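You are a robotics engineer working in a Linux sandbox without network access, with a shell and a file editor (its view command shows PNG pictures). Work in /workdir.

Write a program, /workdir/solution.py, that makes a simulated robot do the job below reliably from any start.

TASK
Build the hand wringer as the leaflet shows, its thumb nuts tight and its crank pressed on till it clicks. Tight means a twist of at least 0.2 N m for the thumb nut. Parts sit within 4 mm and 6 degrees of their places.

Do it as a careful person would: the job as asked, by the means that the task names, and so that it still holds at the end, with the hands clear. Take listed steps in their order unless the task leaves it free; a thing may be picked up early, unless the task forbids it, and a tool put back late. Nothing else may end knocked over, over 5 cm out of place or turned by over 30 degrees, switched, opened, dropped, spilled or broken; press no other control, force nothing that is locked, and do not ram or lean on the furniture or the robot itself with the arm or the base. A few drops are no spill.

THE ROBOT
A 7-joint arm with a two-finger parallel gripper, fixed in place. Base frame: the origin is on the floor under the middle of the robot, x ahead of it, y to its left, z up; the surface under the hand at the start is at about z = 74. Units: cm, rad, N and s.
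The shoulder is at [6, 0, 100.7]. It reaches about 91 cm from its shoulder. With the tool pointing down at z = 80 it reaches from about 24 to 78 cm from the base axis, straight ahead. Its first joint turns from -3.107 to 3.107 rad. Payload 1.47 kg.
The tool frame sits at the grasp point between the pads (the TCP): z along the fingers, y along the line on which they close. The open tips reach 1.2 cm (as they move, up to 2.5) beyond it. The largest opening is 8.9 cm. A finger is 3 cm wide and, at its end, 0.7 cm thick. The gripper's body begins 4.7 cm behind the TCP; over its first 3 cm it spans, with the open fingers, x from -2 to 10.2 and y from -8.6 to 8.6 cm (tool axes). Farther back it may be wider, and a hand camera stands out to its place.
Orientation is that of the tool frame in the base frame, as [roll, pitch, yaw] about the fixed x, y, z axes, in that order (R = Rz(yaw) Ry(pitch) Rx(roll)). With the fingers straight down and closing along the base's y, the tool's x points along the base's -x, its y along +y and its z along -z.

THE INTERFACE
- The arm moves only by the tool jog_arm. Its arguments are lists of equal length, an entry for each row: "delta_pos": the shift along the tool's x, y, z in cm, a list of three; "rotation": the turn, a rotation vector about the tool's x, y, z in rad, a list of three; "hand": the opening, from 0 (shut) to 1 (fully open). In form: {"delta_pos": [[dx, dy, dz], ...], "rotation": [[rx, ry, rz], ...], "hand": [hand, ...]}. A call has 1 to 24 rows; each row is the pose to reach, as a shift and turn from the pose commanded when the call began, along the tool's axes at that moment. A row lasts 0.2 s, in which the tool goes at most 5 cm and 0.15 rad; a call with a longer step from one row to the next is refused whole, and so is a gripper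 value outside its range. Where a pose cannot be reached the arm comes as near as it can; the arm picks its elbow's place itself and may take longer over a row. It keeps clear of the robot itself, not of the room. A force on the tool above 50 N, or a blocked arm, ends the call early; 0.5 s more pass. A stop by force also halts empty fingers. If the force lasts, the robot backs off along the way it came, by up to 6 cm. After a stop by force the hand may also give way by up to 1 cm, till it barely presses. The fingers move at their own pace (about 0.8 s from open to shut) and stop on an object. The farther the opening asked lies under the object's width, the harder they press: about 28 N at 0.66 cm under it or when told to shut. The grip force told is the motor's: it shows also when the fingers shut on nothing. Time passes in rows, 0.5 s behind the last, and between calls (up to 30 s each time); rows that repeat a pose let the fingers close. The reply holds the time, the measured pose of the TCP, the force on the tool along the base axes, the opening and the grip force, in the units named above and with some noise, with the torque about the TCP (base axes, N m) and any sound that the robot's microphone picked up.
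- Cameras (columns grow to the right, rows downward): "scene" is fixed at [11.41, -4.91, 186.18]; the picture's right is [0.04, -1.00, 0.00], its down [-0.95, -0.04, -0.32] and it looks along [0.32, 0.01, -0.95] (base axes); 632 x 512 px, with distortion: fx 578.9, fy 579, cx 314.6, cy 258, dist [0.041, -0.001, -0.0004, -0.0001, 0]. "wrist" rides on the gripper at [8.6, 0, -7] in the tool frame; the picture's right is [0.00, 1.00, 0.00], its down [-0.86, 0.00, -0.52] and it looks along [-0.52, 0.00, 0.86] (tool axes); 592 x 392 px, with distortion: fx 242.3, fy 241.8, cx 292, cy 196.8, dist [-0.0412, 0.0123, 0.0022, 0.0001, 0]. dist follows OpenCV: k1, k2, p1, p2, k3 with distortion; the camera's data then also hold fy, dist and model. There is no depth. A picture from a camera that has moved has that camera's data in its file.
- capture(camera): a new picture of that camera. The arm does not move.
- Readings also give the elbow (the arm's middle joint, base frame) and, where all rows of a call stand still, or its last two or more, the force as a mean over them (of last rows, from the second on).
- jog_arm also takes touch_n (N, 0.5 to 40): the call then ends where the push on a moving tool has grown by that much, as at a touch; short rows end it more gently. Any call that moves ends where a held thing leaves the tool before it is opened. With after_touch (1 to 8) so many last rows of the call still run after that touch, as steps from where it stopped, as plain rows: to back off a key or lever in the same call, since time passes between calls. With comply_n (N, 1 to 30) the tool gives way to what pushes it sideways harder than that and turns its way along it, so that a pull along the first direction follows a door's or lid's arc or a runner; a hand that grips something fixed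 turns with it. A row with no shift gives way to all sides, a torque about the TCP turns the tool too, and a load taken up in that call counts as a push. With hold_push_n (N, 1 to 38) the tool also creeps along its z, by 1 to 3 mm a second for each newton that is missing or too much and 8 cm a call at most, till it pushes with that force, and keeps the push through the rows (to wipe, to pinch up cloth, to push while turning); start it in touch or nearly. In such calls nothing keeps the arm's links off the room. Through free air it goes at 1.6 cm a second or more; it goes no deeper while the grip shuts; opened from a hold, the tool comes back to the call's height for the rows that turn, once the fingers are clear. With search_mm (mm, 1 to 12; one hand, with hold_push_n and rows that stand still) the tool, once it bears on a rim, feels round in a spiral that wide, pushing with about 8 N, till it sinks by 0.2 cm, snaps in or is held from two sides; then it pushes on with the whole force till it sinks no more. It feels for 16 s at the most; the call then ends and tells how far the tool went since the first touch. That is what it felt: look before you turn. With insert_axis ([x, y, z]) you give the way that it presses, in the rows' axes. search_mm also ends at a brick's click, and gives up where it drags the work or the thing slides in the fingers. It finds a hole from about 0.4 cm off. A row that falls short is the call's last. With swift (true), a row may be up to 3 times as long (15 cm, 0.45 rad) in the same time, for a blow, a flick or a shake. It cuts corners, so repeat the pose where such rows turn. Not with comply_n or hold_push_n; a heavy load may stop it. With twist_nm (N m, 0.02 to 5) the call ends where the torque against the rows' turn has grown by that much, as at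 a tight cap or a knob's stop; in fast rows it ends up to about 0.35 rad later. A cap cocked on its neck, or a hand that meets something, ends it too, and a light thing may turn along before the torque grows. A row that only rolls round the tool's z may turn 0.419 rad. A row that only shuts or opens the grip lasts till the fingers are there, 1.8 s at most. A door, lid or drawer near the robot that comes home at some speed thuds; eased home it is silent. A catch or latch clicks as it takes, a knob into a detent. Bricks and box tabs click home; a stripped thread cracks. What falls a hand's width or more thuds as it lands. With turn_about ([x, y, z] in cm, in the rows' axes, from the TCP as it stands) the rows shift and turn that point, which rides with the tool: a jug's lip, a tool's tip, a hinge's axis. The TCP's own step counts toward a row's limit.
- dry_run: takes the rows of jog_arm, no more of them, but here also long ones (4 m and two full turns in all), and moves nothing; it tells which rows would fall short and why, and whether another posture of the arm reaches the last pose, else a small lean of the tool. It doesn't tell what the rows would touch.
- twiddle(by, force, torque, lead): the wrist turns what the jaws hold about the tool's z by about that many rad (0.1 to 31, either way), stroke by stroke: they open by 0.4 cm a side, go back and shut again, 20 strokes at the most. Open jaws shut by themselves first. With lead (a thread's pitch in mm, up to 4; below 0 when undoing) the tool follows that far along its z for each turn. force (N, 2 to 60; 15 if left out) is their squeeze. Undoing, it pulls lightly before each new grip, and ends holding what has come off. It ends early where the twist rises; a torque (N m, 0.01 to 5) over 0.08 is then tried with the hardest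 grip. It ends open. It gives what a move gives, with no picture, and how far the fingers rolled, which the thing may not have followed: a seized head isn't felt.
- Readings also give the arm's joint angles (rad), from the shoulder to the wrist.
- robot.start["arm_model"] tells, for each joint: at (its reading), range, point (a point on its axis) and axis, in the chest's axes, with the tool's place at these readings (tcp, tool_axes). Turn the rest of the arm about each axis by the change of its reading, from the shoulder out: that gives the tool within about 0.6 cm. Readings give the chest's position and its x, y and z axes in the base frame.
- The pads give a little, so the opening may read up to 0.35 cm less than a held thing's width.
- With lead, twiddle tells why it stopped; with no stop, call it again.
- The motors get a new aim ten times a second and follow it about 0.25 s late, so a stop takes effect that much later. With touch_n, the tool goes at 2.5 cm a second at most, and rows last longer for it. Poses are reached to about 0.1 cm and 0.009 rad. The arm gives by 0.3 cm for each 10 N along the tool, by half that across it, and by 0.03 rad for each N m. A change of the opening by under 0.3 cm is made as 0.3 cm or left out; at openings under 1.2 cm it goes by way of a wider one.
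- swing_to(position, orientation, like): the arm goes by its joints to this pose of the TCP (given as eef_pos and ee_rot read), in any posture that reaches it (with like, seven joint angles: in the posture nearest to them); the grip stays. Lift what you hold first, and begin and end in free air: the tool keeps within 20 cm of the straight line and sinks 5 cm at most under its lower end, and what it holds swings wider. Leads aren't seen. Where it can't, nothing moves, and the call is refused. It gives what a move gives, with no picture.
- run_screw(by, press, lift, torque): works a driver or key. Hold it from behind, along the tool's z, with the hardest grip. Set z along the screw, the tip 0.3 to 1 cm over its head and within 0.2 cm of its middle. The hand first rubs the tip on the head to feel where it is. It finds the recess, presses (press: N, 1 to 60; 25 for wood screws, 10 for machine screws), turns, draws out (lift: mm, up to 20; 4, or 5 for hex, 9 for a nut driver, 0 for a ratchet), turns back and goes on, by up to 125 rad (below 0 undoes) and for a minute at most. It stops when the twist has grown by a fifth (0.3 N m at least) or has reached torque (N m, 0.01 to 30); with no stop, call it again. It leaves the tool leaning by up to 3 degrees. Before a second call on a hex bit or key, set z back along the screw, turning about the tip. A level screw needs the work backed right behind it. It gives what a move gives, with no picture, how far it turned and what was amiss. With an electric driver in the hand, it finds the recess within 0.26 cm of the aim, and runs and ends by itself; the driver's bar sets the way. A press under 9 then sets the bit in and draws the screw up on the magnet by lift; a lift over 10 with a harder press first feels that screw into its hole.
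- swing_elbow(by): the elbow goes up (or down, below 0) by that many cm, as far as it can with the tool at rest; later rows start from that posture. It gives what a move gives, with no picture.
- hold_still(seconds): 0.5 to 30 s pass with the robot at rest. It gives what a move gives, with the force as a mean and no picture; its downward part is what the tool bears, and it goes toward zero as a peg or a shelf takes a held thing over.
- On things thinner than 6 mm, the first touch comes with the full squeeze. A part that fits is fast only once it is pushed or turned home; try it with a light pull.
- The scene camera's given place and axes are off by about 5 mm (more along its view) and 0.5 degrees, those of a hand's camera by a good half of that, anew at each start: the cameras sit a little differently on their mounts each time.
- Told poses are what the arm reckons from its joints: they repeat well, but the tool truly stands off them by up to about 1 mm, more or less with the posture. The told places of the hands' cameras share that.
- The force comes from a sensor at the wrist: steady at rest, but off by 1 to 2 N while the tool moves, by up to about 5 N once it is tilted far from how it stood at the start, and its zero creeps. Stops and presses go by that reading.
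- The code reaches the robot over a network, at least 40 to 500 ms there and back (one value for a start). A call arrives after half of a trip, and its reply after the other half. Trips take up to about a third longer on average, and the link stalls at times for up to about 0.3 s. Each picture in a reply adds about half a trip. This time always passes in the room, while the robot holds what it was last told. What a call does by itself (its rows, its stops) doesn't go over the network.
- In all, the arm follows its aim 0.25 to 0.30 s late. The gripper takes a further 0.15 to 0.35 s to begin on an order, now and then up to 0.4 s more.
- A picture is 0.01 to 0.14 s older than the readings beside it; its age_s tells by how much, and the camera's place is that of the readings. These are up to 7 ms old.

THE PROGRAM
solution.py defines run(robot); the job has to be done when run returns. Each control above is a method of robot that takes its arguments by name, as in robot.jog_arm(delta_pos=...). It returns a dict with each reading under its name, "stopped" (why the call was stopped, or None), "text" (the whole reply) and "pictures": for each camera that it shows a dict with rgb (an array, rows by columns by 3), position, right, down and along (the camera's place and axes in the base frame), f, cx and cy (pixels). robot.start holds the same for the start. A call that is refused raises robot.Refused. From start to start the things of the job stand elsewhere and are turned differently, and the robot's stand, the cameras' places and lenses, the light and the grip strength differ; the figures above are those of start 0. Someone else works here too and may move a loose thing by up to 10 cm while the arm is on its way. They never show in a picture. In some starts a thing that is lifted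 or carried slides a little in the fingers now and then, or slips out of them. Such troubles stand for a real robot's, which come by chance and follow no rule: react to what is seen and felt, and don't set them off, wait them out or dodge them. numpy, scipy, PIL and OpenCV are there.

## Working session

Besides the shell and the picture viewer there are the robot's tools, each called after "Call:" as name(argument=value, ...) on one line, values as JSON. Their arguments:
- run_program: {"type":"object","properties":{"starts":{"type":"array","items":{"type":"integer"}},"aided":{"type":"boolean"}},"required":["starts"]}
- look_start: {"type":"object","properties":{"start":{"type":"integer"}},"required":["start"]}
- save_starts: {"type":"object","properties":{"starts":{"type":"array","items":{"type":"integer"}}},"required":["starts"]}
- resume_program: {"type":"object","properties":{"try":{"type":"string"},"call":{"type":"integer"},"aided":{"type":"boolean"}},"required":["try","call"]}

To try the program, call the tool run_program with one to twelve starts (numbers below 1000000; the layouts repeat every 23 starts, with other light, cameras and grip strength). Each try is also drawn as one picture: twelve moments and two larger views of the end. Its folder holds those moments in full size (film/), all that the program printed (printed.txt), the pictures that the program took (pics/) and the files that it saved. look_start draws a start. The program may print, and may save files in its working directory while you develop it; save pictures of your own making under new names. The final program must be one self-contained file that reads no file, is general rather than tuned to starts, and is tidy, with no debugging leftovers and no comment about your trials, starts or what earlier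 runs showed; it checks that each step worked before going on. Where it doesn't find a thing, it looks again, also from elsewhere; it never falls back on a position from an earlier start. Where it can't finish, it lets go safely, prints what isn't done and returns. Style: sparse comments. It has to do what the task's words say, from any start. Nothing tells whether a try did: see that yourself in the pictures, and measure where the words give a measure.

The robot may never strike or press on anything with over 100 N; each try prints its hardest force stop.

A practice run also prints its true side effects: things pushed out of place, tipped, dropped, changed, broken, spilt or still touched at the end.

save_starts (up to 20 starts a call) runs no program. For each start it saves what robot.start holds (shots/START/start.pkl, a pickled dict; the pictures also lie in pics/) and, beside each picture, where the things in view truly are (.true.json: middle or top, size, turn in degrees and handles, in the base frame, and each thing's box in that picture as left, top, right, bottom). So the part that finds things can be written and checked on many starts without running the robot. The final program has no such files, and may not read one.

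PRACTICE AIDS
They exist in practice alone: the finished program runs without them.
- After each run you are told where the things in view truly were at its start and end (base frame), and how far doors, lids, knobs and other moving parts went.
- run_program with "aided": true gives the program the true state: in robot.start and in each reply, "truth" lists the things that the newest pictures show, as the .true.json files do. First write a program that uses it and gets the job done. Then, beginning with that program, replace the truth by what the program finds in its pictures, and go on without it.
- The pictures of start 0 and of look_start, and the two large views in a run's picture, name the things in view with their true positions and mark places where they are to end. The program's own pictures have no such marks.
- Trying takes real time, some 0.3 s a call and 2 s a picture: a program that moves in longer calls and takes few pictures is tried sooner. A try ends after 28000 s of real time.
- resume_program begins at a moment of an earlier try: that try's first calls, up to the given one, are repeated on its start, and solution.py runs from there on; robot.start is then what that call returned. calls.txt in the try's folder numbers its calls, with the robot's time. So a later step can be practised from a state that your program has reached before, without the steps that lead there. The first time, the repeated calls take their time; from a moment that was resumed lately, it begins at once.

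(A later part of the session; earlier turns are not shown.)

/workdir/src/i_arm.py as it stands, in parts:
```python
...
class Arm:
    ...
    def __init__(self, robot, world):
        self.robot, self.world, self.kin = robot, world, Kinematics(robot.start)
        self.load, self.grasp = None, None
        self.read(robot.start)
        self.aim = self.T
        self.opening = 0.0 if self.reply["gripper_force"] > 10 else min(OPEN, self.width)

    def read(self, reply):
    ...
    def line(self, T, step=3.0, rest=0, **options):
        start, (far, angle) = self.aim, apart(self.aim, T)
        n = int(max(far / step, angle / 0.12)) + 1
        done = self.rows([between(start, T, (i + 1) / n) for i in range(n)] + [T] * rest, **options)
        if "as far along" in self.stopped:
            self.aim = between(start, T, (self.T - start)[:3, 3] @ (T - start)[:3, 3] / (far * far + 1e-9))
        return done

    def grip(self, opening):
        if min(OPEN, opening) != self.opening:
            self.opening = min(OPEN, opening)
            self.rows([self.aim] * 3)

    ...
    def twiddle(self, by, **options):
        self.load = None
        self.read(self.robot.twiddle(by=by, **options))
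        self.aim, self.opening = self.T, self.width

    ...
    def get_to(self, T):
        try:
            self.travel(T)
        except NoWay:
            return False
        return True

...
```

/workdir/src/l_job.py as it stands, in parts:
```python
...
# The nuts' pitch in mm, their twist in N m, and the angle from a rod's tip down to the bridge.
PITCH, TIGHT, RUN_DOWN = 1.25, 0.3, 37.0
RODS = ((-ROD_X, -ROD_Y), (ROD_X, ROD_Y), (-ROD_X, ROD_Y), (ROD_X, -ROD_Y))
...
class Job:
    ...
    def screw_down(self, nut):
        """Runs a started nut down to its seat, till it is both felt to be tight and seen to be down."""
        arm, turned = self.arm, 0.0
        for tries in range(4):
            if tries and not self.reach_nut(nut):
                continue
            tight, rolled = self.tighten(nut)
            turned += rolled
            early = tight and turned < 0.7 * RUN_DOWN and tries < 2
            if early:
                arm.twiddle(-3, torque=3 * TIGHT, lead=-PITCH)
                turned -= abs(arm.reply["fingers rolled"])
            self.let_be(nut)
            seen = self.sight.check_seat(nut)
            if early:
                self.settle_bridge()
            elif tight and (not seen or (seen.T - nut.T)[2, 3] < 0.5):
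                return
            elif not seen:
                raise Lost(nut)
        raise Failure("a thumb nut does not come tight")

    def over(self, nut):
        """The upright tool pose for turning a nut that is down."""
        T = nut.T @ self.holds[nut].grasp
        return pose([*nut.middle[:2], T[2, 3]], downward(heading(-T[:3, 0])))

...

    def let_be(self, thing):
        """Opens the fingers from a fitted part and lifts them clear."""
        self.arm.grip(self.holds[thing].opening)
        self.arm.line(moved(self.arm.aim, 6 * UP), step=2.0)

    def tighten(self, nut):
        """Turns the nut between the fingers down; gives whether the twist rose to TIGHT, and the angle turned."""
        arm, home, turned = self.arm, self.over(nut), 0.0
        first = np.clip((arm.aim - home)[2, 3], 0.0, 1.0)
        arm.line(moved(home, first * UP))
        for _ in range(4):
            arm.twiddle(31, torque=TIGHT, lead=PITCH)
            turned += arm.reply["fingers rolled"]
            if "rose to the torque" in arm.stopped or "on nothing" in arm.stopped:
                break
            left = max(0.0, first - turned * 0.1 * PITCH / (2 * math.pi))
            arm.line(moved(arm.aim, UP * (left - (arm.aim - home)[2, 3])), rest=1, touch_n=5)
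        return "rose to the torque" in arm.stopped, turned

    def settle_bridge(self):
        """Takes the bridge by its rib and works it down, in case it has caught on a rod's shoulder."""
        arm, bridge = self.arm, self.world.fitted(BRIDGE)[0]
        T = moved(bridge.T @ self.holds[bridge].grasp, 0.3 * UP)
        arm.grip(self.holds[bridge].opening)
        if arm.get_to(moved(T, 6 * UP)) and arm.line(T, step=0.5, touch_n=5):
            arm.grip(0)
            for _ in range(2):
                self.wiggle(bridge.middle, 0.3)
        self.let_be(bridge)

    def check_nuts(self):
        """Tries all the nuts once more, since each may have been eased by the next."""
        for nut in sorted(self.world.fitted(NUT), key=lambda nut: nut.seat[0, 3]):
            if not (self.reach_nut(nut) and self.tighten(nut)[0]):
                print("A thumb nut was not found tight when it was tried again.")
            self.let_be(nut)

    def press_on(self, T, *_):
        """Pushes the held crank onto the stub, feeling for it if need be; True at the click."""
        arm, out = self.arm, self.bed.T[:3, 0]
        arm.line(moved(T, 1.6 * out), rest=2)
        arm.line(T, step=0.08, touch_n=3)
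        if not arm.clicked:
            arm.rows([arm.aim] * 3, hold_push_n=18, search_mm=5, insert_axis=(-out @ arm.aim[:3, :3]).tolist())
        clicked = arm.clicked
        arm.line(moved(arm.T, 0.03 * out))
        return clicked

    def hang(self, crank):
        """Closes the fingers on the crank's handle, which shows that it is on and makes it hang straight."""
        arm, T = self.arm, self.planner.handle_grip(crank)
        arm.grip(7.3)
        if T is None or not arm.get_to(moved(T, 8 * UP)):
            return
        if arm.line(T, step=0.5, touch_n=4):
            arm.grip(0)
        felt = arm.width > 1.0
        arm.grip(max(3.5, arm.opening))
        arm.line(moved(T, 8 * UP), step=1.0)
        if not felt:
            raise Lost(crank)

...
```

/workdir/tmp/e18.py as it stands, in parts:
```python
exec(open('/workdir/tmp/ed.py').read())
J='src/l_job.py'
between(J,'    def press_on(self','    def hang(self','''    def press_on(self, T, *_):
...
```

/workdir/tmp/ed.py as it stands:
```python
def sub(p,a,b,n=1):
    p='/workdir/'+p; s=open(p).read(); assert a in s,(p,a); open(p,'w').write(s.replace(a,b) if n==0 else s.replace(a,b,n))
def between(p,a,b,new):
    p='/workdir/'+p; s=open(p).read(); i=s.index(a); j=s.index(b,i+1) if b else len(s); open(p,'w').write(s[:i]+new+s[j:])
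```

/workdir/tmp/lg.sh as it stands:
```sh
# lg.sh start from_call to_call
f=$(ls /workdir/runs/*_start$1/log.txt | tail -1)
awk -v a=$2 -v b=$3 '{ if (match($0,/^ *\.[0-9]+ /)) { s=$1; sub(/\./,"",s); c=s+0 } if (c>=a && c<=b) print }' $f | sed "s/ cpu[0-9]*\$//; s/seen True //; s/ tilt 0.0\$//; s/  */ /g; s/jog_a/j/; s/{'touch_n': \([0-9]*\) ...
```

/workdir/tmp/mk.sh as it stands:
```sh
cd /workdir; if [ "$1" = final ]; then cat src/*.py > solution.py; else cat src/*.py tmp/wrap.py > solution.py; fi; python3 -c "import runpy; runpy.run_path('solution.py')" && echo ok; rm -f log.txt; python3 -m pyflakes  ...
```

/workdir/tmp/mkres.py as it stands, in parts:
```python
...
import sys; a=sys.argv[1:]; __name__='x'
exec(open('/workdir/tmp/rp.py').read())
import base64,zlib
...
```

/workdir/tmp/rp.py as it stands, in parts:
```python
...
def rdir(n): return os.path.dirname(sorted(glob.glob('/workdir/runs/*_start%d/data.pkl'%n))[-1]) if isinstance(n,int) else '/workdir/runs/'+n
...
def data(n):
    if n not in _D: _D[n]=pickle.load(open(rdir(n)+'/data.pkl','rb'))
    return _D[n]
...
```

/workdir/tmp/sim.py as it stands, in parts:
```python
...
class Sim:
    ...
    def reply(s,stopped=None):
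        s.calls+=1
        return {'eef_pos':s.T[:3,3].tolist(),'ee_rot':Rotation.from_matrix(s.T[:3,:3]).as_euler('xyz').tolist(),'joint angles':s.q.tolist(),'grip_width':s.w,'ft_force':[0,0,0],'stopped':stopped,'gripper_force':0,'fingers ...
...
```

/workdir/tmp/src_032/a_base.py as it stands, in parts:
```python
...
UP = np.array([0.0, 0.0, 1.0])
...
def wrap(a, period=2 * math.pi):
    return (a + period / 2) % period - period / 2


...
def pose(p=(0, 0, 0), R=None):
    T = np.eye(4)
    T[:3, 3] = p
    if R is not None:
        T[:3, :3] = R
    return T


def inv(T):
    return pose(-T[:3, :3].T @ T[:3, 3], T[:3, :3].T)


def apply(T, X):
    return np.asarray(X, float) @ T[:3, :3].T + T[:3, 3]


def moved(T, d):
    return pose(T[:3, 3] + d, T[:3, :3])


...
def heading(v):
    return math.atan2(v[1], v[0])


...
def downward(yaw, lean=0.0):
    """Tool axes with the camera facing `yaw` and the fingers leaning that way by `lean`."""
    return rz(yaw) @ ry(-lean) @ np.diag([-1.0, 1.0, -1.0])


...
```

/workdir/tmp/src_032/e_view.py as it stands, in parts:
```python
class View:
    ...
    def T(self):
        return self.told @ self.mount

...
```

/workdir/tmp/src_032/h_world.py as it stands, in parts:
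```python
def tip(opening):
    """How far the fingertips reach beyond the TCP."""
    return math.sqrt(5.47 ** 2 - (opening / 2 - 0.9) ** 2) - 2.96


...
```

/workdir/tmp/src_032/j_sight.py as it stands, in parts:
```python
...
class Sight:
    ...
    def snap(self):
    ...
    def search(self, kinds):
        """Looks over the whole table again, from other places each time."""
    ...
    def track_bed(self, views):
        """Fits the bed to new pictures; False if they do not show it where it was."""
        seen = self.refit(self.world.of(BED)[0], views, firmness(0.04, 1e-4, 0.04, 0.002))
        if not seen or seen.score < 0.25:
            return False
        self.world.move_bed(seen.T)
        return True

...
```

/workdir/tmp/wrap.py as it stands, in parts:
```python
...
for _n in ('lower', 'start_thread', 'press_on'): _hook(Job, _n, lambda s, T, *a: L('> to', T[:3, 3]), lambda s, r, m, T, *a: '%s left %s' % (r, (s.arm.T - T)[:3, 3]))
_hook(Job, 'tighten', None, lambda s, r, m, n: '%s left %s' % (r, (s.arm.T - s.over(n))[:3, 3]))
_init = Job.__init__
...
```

```bash
cd /workdir && f=runs/032_start311/log.txt; a=$(grep -n "> check_nuts" $f | cut -d: -f1); b=$(grep -n "STEP crank" $f | cut -d: -f1); sed -n "${a},${b}p" $f | sed "s/ cpu[0-9]*\$//; s/seen True //; s/  */ /g; s/jog_a/j/; s/{'touch_n': \([0-9]*\)}/T\1/; s/, / /g; s/'//g" | cut -c1-170; echo; grep -h twidd runs/032_start313/log.txt runs/032_start302/log.txt | grep -E "rolled', (14\.[5-6]|8\.9)" | cut -c1-300; bash tmp/lg.sh 307 452 485 200 | grep -E "twidd|tight|thread|check"
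```

```text
> check_nuts
 .653 j 4 [ 0.04 -0.03 -6. ] t1942 [29.48 40.18 105.32] F [-0.4 -0.2 -0.4] [0.01 -0.05 0.02] w 4.04 
 .654 j 4 [ 0.04 -0.03 -6. ] t1944 [29.47 40.13 111.31] F [-0.4 -0.3 -0.4] [0.04 -0.06 0.02] w 4.04 
 .655 swing t1948 [33.97 36.19 98.24] F [-0.1 -0.2 -0.1] [0.02 0.0 0.02] w 4.08 
 snap #164
 track_bed True s0.86 d[0.01 0.02 0. ] a[ 0. -0. 0.]
 .657 j 10 [0.02 0. 4.8 ] T5 t1951 [34.03 36.21 93.44] F [-0.9 -0.5 -0.4] [0.07 -0.12 0.03] w 4.04 
 .658 j 1 [0. 0. 0.] t1952 [34.02 36.19 93.48] F [-0.64 -0.34 -0.15] [0.05 -0.08 0.02] w 4.04 
 .659 twidd {by: 31 torque: 0.3 lead: 1.25} t1964 [34.02 36.21 93.47] F [-0.41 -0.49 0.19] [0.08 -0.05 0.02] w 3.96 the twist at the wrist rose to the torque asked for (f
 tighten (True 0.017) left [ 0.03 -0. 0.2 ]
 .660 j 3 [0. 0. 0.] t1966 [34.02 36.21 93.47] F [-0.4 -0.5 0.16] [0.07 -0.07 0.02] w 3.96 
 .661 j 4 [-0.01 -0.01 -6. ] t1968 [34.0 36.16 99.52] F [-0.5 -0.6 -0.2] [0.07 -0.05 0.02] w 3.96 
 .662 j 4 [-0.82 -5.96 1.2 ] t1969 [29.47 40.2 98.35] F [-1.0 -0.5 0.2] [0.06 -0.12 0.01] w 3.96 
 snap #165
 track_bed False seen False s0.00 d[-0.01 0.02 0.01] a[ 0. 0. -0.]
 .664 j 10 [0. 0. 4.8] T5 t1973 [29.51 40.19 93.49] F [-0.7 -0.3 -0.2] [0.04 -0.09 0.02] w 3.96 
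 .665 j 1 [0. 0. 0.] t1974 [29.51 40.19 93.49] F [-0.59 -0.32 -0.1] [0.03 -0.07 0.02] w 3.96 
 .666 twidd {by: 31 torque: 0.3 lead: 1.25} t1986 [29.53 40.19 93.49] F [-0.8 -0.48 -0.06] [0.04 -0.1 0.02] w 4.04 the twist at the wrist rose to the torque asked for (fi
 tighten (True 0.297) left [0.03 0. 0.21]
 .667 j 3 [0. 0. 0.] t1988 [29.53 40.19 93.49] F [-0.85 -0.49 -0.04] [0.06 -0.13 0.02] w 4.04 
 .668 j 4 [-0.01 0. -6. ] t1990 [29.47 40.14 99.59] F [-0.3 -0.5 -0.2] [0.06 -0.03 0.01] w 4.04 
STEP crank [15.1 0. 7.1] call 668

  .573 twidd   {'by': 31, 'torque': 0.3, 'lead': 1.25} t1702 [50.21, -3.5, 93.51] F [-0.36, -0.36, 0.39] [0.1, -0.04, 0.04] w 4.07  the twist at the wrist rose to the torque asked for ('fingers rolled', 8.936) ('strokes', 9)
 start_thread True left [ 0.05 -0.07 0.92]
 .459 twidd {by: 31 torque: 0.3 lead: 1.25} t1067 [38.54 1.59 94.4] F [0.05 -0.64 -0.07] [0.01 -0.03 -0.01] w 3.95 (fingers rolled 13.038) (strokes 6)
 .461 twidd {by: 31 torque: 0.3 lead: 1.25} t1136 [38.52 1.59 94.22] F [-0.19 -0.88 0.23] [0.01 -0.04 -0.04] w 4.08 (fingers rolled 8.081) (strokes 5)
 .463 twidd {by: 31 torque: 0.3 lead: 1.25} t1157 [38.54 1.48 94.52] F [-3.3 -0.26 8.15] [-0.02 -0.04 -0.04] w 0.0 the grip shut on nothing (fingers rolled 0.0) (strokes 1)
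 tighten (False 21.119) left [-0.05 -0.18 0.81]
 check_seat False s0.40 d[ 0.02 -0.04 1.2 ] a[-1.63 1.5 -0. ] terr [ 2.77 11.47 15.82] tilt 90.0
 .475 twidd {by: 31 torque: 0.3 lead: 1.25} t1247 [38.54 1.58 93.68] F [-0.04 -0.28 0.37] [0.07 -0.02 -0.03] w 4.05 the twist at the wrist rose to the torque asked for (fingers rolled 14.312) (strokes
 tighten (True 14.312) left [-0.05 -0.02 -0.07]
 check_seat True s0.70 d[ 0.02 0.02 -0.15] a[-2.21 -0.2 0. ] terr [ 2.77 11.48 15.83] tilt 90.0
```

```bash
cd /workdir && cat > tmp/t60.py <<'E'
import re,glob,numpy as np,sys
np.set_printoptions(precision=2,suppress=True)
for f in sorted(glob.glob('/workdir/runs/0[23]*/log.txt')):
    L=open(f).read().split('\n')
    for i,l in enumerate(L):
        if 'press_on' in l:
            j=max(k for k in range(i) if '> to' in L[k]); T=np.array([float(x) for x in re.findall(r'-?\d+\.\d*',L[j])[:3]])
            rows=[]
            for x in L[j+1:i]:
                m=re.search(r't\d+ (\[.*?\]) F (\[.*?\]) (\[.*?\])',x)
                if m: rows.append((np.array(eval(m[1])),np.array(eval(m[2])),np.array(eval(m[3])),'snap' in x))
            out=rows[0][0]-T; out[2]=0; out/=np.linalg.norm(out)
            print(f.split('/')[-2][:3]+f.split('/')[-2][9:],'True' in l,' '.join('%.2f:%.0f%s'%((p-T)@out,(F-rows[0][1])@out,'*' if s else '') for p,F,M,s in rows[1:])[-150:])
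E
python3 tmp/t60.py | grep True
```

```text
021255 True 1.66:0 1.40:0 1.23:0 1.01:0 1.00:3 0.51:1 0.51:1 0.36:2 0.20:2 -0.08:2 -0.14:3 -0.23:4* -0.22:0
021258 True 1.53:0 1.45:-0 1.25:0 1.06:1 0.91:3 0.60:1 0.34:2 0.27:2 -0.01:2 -0.16:2 -0.31:3* -0.31:1
025267 True 1.58:0 1.35:0 1.18:0 0.96:0 0.77:1 0.61:3 0.33:0 0.28:2 0.00:1 -0.19:1 -0.39:2 -0.60:2* -0.60:1
025288 True 1.60:0 1.41:0 1.20:0 1.01:1 0.95:5 0.76:5 0.38:0 0.17:2 -0.02:2 -0.16:3 -0.33:2 -0.47:5* -0.46:-0
030270 True 1.56:0 1.35:0 1.21:0 1.02:1 0.84:2 0.75:5 0.36:1 0.19:1 -0.04:1 -0.21:1 -0.36:2 -0.47:4* -0.46:3
030272 True 1.60:0 1.39:0 1.16:0 1.02:0 0.78:1 0.56:1 0.46:1 0.16:0 0.04:1 -0.19:2 -0.38:2* -0.39:0
030273 True 1.63:0 1.43:0 1.19:0 1.00:0 0.80:0 0.56:0 0.36:0 0.17:0 -0.01:0 -0.19:1 -0.33:3* -0.34:1
030274 True 1.56:0 1.42:0 1.19:0 1.00:0 0.76:0 0.64:0 0.44:1 0.18:-0 -0.01:-0 -0.14:0 -0.35:2 -0.47:3* -0.47:2
030275 True 1.58:0 1.37:0 1.16:1 1.13:3 1.10:7 1.02:8 0.98:10 0.89:11 0.79:13 0.09:18 0.04:20 -0.12:22 -0.24:22 -0.38:24 -0.80:20* -0.80:14
030283 True 1.63:-0 1.39:0 1.28:1 1.07:3 0.90:3 0.87:6 0.86:8 0.19:6 -0.12:0 -0.20:1 -0.29:4* -0.29:2
030289 True 1.58:-0 1.34:-0 1.23:1 1.05:2 0.97:5 0.94:10 0.89:12 0.75:15 0.69:17 0.65:21 0.52:24 0.44:27 -0.71:17* -0.71:2
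030291 True 1.62:0 1.35:0 1.22:0 1.05:0 0.78:1 0.61:2 0.41:1 0.22:1 -0.04:0 -0.17:0 -0.34:2 -0.45:5* -0.45:1
031275 True -0.40:4* -0.39:1
032300 True 0.83:-1 -0.65:6* -0.65:-0
032301 True 0.85:1 -0.48:7* -0.48:1
032302 True 0.91:1 -0.57:7* -0.57:1
032303 True 0.81:0 -0.48:6* -0.48:0
032304 True 1.08:1 -0.33:7* -0.33:1
032305 True 1.22:1 -0.58:7* -0.58:2
032307 True 1.09:0 -0.57:8* -0.56:-0
032308 True 1.23:1 -0.61:7* -0.60:3
032309 True 1.13:1 -0.75:8* -0.75:0
032311 True 0.99:1 -0.71:8* -0.71:1
032313 True 0.75:0 -0.68:7* -0.68:0
032315 True 0.77:1 -0.56:6* -0.56:0
```

```bash
cd /workdir && cat > tmp/t61.py <<'E'
__name__='x'
exec(open('/workdir/tmp/rp.py').read())
for n in (300,301,302,304,305,307,308,309,313):
    D=data(n); S=[s for s in D['snaps'] if s['todo']<=5]; tr={}
    bed=[t for t in D['end']['things'] if t[0]=='bed'][0][1]
    for s in S:
        for t in s['truth']:
            if t['name']=='thumb nut' and t['centre'][2]>90:
                p=apply(inv(bed),t['centre']); key=(int(np.sign(p[0])),int(np.sign(p[1])))
                v=(round(t['centre'][2],2),round(t.get('turn',t.get('yaw',0))))
                if not tr.get(key) or tr[key][-1][1]!=v: tr.setdefault(key,[]).append((s['call'],v))
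    L=open(rdir(n)+'/log.txt').read(); c=L[L.index('> check_nuts'):]
    ch=[(int(m[0]),tuple(np.sign(apply(inv(bed),eval(m[1]))[:2]).astype(int).tolist()),float(m[2]),int(m[3])) for m in re.findall(r"\.(\d+) twidd.*?t\d+ (\[.*?\]).*?rolled', ([\d.]+)\) \('strokes', (\d+)",c)]
    print(n,ch); print('    ',{k:v[-4:] for k,v in tr.items()})
print(S[-1]['truth'][-1], D['start'].get('gripper_force'))
E
python3 tmp/t61.py
```

```text
300 [(645, (-1, 1), 0.157, 2), (652, (-1, -1), 0.017, 2), (659, (1, -1), 0.279, 2), (667, (1, 1), 2.827, 5)]
     {(1, 1): [(517, (91.0, -2)), (640, (91.0, -1)), (681, (91.0, -6))], (-1, 1): [(594, (92.9, -30)), (608, (91.0, -52))]}
301 [(562, (-1, 1), 0.017, 2), (569, (-1, -1), 1.03, 4), (576, (1, 1), 0.017, 2), (583, (1, -1), 1.03, 4)]
     {(-1, -1): [(444, (92.9, -7)), (458, (91.0, -24)), (573, (91.0, -29))]}
302 [(565, (-1, 1), 0.489, 2), (573, (-1, -1), 8.936, 9), (581, (1, 1), 0.017, 2), (589, (1, -1), 0.489, 2)]
     {(1, 1): [(480, (92.7, -16)), (494, (91.0, -34)), (586, (91.0, -36))]}
304 [(572, (-1, 1), 0.367, 2), (579, (-1, -1), 0.262, 2), (587, (1, 1), 0.017, 2), (595, (1, -1), 2.339, 6)]
     {(-1, 1): [(521, (92.8, 60)), (535, (91.0, 34)), (576, (91.0, 33)), (592, (91.0, 34))]}
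305 [(697, (-1, -1), 0.349, 2), (705, (-1, 1), 5.76, 8), (712, (1, 1), 0.297, 2), (719, (1, -1), 0.367, 2)]
     {(-1, 1): [(636, (97.8, 169)), (639, (92.8, 169)), (653, (91.0, 145)), (709, (91.0, 143))]}
307 [(617, (-1, -1), 0.367, 2), (624, (-1, 1), 9.25, 9), (631, (1, -1), 0.384, 2), (638, (1, 1), 0.297, 2)]
     {(-1, -1): [(434, (91.0, -89)), (628, (91.0, -92))], (-1, 1): [(500, (97.8, -53)), (521, (91.0, -78)), (628, (91.0, -80))], (1, -1): [(594, (92.9, 21)), (608, (91.0, -2)), (628, (91.0, -1)), (635, (91.0, -2))], (1, 1): [(591, (97.8, 21)), (610, (91.0, -55))]}
308 [(534, (-1, 1), 0.017, 2), (542, (-1, -1), 3.979, 4), (549, (1, 1), 0.017, 2), (556, (1, -1), 0.017, 2)]
     {(-1, 1): [(474, (92.9, -176)), (490, (91.0, 159))]}
309 [(559, (-1, -1), 2.653, 4), (566, (-1, 1), 0.367, 2), (573, (1, 1), 0.297, 2), (581, (1, -1), 5.812, 7)]
     {(1, -1): [(539, (92.9, -33)), (553, (91.0, -46)), (586, (91.0, -48))]}
313 [(632, (-1, 1), 0.017, 2), (640, (-1, -1), 0.017, 2), (648, (1, 1), 1.03, 4), (655, (1, -1), 9.721, 8), (657, (1, -1), 4.922, 9)]
     {(-1, 1): [(559, (92.8, 174)), (573, (92.7, 174)), (587, (91.0, 143))], (1, 1): [(563, (101.6, 118)), (567, (101.7, 175))], (1, -1): [(565, (101.6, -128)), (569, (101.7, 175))]}
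{'name': 'thumb nut', 'centre': [50.5, 51.9, 91.0], 'size': [2.6, 2.6, 1.6], 'yaw': 143.0, 'tilt': 0, 'foot_top_z': [90.2, 91.8]} 0.2
```

```bash
cd /workdir && export OMP_NUM_THREADS=1 OPENBLAS_NUM_THREADS=1 && cat > tmp/e19.py <<'E'
exec(open('/workdir/tmp/ed.py').read())
J='src/l_job.py'
between(J,'    def press_on(self','    def hang(self','''    def press_on(self, T, *_):
        """Pushes the held crank onto the stub, feeling for it if need be; True at the click."""
        arm, out = self.arm, self.bed.T[:3, 0]
        arm.line(moved(T, 1.6 * out), rest=2)
        idle = arm.force @ out
        arm.line(T, step=0.08, touch_n=3)
        if not arm.clicked and (arm.T - T)[:3, 3] @ out > 0.4:
            arm.rows([arm.aim] * 3, hold_push_n=14, search_mm=5, insert_axis=(-out @ arm.aim[:3, :3]).tolist())
        while not arm.clicked and arm.force @ out - idle < 20 and (arm.aim - T)[:3, 3] @ out > -1.8:
            if not arm.line(moved(arm.aim, -0.2 * out), rest=3):
                break
        clicked = arm.clicked
        arm.line(moved(arm.T, 0.03 * out))
        return clicked

''')
between(J,'    def over(self','    def let_be(self','''    def over(self, nut, turned):
        """The upright tool pose for turning a nut that has been run down by this angle."""
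        left = max(0.0, RUN_DOWN - turned) * 0.1 * PITCH / (2 * math.pi)
        facing = heading(-(nut.T @ self.holds[nut].grasp)[:3, 0])
        return pose(nut.T[:3, 3] + UP * (left + 0.7 + tip(2.6)), downward(facing))

    def reach_nut(self, nut, turned):
        """Brings the open fingers round a nut that is on its rod; False if they do not get there."""
        self.arm.grip(self.holds[nut].opening)
        if not self.arm.get_to(moved(self.over(nut, 0.0), 2 * UP)):
            return False
        self.sight.track_bed([self.sight.snap()])
        return self.arm.line(self.over(nut, turned), step=0.4, touch_n=5)

''')
between(J,'    def tighten(self','    def settle_bridge(self','''    def tighten(self, nut, turned):
        """Turns on the nut between the fingers; gives whether the twist rose to TIGHT, and the angle reached."""
        arm = self.arm
        arm.line(self.over(nut, turned))
        for _ in range(4):
            arm.twiddle(31, torque=TIGHT, lead=PITCH)
            turned += arm.reply["fingers rolled"]
            if "rose to the torque" in arm.stopped or "on nothing" in arm.stopped:
                break
            arm.line(moved(arm.aim, UP * (self.over(nut, turned) - arm.aim)[2, 3]), rest=1, touch_n=5)
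        return "rose to the torque" in arm.stopped, turned

''')
sub(J,'''            if tries and not self.reach_nut(nut):
                continue
            tight, rolled = self.tighten(nut)
            turned += rolled
''','''            if tries and not self.reach_nut(nut, turned):
                self.let_be(nut)
                continue
            tight, turned = self.tighten(nut, turned)
''')
sub(J,'self.reach_nut(nut) and self.tighten(nut)[0]','self.reach_nut(nut, RUN_DOWN) and self.tighten(nut, RUN_DOWN)[0]')
sub(J,'1.25, 0.3, 37.0','1.25, 0.28, 36.5')
sub('tmp/wrap.py',"lambda s, r, m, n: '%s left %s' % (r, (s.arm.T - s.over(n))[:3, 3])","lambda s, r, m, n, a: '%s left %s' % (r, (s.arm.T - s.over(n, 99))[:3, 3])")
E
python3 tmp/e19.py && bash tmp/mk.sh; cat tmp/t52.py; bash tmp/lg.sh 305 318 345 150 | grep -v "snap #" | head -60
```

```text
ok
__name__='x'
exec(open('/workdir/tmp/rp.py').read())
for n in map(int,sys.argv[1:]):
    D=data(n); bed=[x[1] for x in D['end']['things'] if x[0]=='bed'][0]; last={}
    print('==',n)
    for s in D['snaps']:
        out=[]
        b=[t for t in s['truth'] if t['name']=='wringer bed']
        for t in s['truth']:
            loc=apply(inv(bed),t['centre'])
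            if abs(loc[0])<14 and abs(loc[1])<5 and t['name']!='wringer bed' and not any(x[4] and np.linalg.norm(apply(x[1],KN[x[0]].middle)-t['centre'])<2 for x in s['things']):
                key=(t['name'],round(loc[0]/8),round(loc[1]/3)); v=(t['centre'][2],t['tilt'])
                if key not in last or abs(last[key][0]-v[0])>.15:
                    last[key]=v; out.append('%s(%.1f,%.1f) z%.1f t%d'%(t['name'][:9],loc[0],loc[1],*v))
        if out: print('#%d call %d'%(s['n'],s['call']),'; '.join(out))
 .318 j 4 [0. 0. 0.6] T5 t644 [70.07 11.45 76.89] F [-0.3 -0.1 -0.3] [0.0 -0.04 0.01] w 8.89 
 .319 j 3 [0. 0. 0.] t646 [70.07 11.45 76.91] F [-0.25 -0.12 -0.05] [0.04 0.04 0.01] w 8.21 
 memorise d[ 0.03 0. -0.02] a[-0.02 0.43 0.03] terr [ 0.08 -0.12 0.06] tilt 90.0
 .321 j 4 [-0.01 -0.02 -5. ] t647 [70.06 11.43 81.87] F [-0.4 0.0 -1.9] [-0.01 -0.03 0.01] w 8.21 
 > set_down
 .322 swing t651 [55.32 12.33 80.85] F [-0.1 0.0 -1.3] [0.0 -0.01 0.0] w 8.21 
 check_load True s0.94 d[-0. 0. -0.02] a[-0.16 -1.16 -0.14] terr [-0. -0.07 -0. ] tilt 90.0
 .324 j 1 [-0.01 0. -0. ] t652 [55.28 12.29 80.81] F [-0.1 -0.1 -1.2] [0.02 0.0 0.01] w 8.21 
 .325 j 7 [-0.03 0.01 3. ] T4 t654 [55.32 12.32 77.86] F [-0.4 0.0 -1.5] [-0.01 -0.05 0.01] w 8.21 
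 .326 j 8 [-0.01 0. 1.1 ] T4 t656 [55.32 12.34 76.94] F [-1.1 0.3 2.0] [-0.12 -0.04 -0.02] w 8.21 
 .327 j 3 [0. 0. 0.] t658 [55.31 12.32 76.73] F [-0.47 -0.02 0.62] [-0.01 -0.05 0.01] w 8.89 
 .328 j 3 [ 0.06 -0.02 -6. ] t659 [55.32 12.31 82.78] F [0.2 0.6 -0.1] [-0.1 0.03 0.01] w 8.89 
 look at pressure block [54.03 12.02 76.07] yaw -113.1 tilt 89.9 s0.94 terr [ 0.03 -0.08 -3.93] tilt 90.0
 .329 j 6 [-1.8 0.45 -5.29] t661 [53.59 11.38 88.02] F [-0.3 0.0 -0.2] [0.0 -0.04 0.01] w 8.89 
 .331 swing t664 [53.37 12.34 87.99] F [-0.5 -0.2 -0.2] [0.02 -0.06 0.01] w 8.89 
 look pressure block [54.05 12.04 76.09] yaw -99.8 tilt 90.0 s0.67 terr [ 0.05 -0.06 0.09] tilt 90.0
 plan 2.5+4.3 w8.2/8.9/8.9 l-30/60 p[0.1 0. 0.4] drop 1.5
 > pick
 .333 swing t672 [54.62 12.17 82.25] F [-1.7 -0.7 0.2] [0.09 -0.2 0.02] w 8.89 
 confirm True s0.68 d[-0.01 0.04 -0.03] a[ 0.21 -0.41 0.05] terr [ 0.03 -0.03 0.07] tilt 90.0
 .335 j 5 [-2.22 -0.04 3.83] T5 t674 [54.65 12.21 77.84] F [-1.7 -0.8 0.1] [0.1 -0.2 0.02] w 8.89 
 .336 j 4 [-0.3 0. 0.52] T5 t676 [54.65 12.19 77.28] F [-1.9 -0.9 0.1] [0.11 -0.23 0.03] w 8.89 
 .337 j 3 [0. 0. 0.] t677 [54.64 12.19 77.29] F [-1.93 -0.82 0.15] [0.16 -0.22 0.03] w 8.24 
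 memorise d[ 0.02 -0.01 -0.01] a[ 0.02 0.44 -0.08] terr [ 0.07 -0.01 0.09] tilt 90.0
 .339 j 4 [ 2.53 -0. -4.31] t679 [54.62 12.18 82.22] F [-1.8 -0.4 -1.0] [0.07 -0.23 -0.01] w 8.24 
 > mount
 .340 j 7 [ 7.59 -0.01 -12.94] t681 [54.61 12.22 97.2] F [-1.9 -1.0 -0.9] [0.14 -0.24 0.03] w 8.24 
 .341 swing t684 [44.64 29.62 99.17] F [-2.5 -0.5 -0.7] [0.02 -0.2 -0.14] w 8.24 
 .343 swing t685 [38.49 31.03 98.61] F [-3.1 -0.5 -1.1] [0.05 -0.25 -0.19] w 8.24 
 .344 swing t687 [33.18 29.02 97.27] F [-3.2 -0.9 -0.6] [0.03 -0.18 -0.16] w 8.24 
 .345 j 1 [ 1.68 -0.01 0.95] t688 [33.18 29.09 95.27] F [-3.0 -0.6 -0.5] [0.01 -0.16 -0.18] w 8.24 
```

```bash
cd /workdir && ls && wc -l src/* solution.py && cat tmp/mk.sh && cat tmp/sm.sh
```

```text
exp
pics
runs
shots
solution.py
src
start0
tmp
    99 src/a_base.py
    74 src/b_kin.py
   101 src/c_shape.py
   254 src/d_kinds.py
    42 src/e2_colour.py
    88 src/e_view.py
   216 src/f_fit.py
    87 src/g_find.py
   182 src/h_world.py
   194 src/i_arm.py
   242 src/j_sight.py
   270 src/k_plan.py
   421 src/l_job.py
  2350 solution.py
  4620 total
cd /workdir; if [ "$1" = final ]; then cat src/*.py > solution.py; else cat src/*.py tmp/wrap.py > solution.py; fi; python3 -c "import runpy; runpy.run_path('solution.py')" && echo ok; rm -f log.txt; python3 -m pyflakes solution.py 2>/dev/null | head
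# compact summary of the newest runs of the given starts
for n in "$@"; do f=$(ls /workdir/runs/*_start$n/log.txt | tail -1); echo "== $n (layout $((n%23)))  $(tail -1 $f)  $(grep -c '^step done' $f) steps"
awk '/^STEP/{s=$2" "$3" @"$NF; p=0} /!!|lower False|start_thread False|press_on False|check_seat False|check_load False|confirm False|> search|> look_around|> set_down|> wiggle|> settle_b|tighten .False|look None|Traceback|Error|thud/{ if(!p){print " "s; p=1}; sub(/ cpu[0-9]+$/,""); gsub(/  +/," "); print "   " substr($0,1,140)}' $f; done
```

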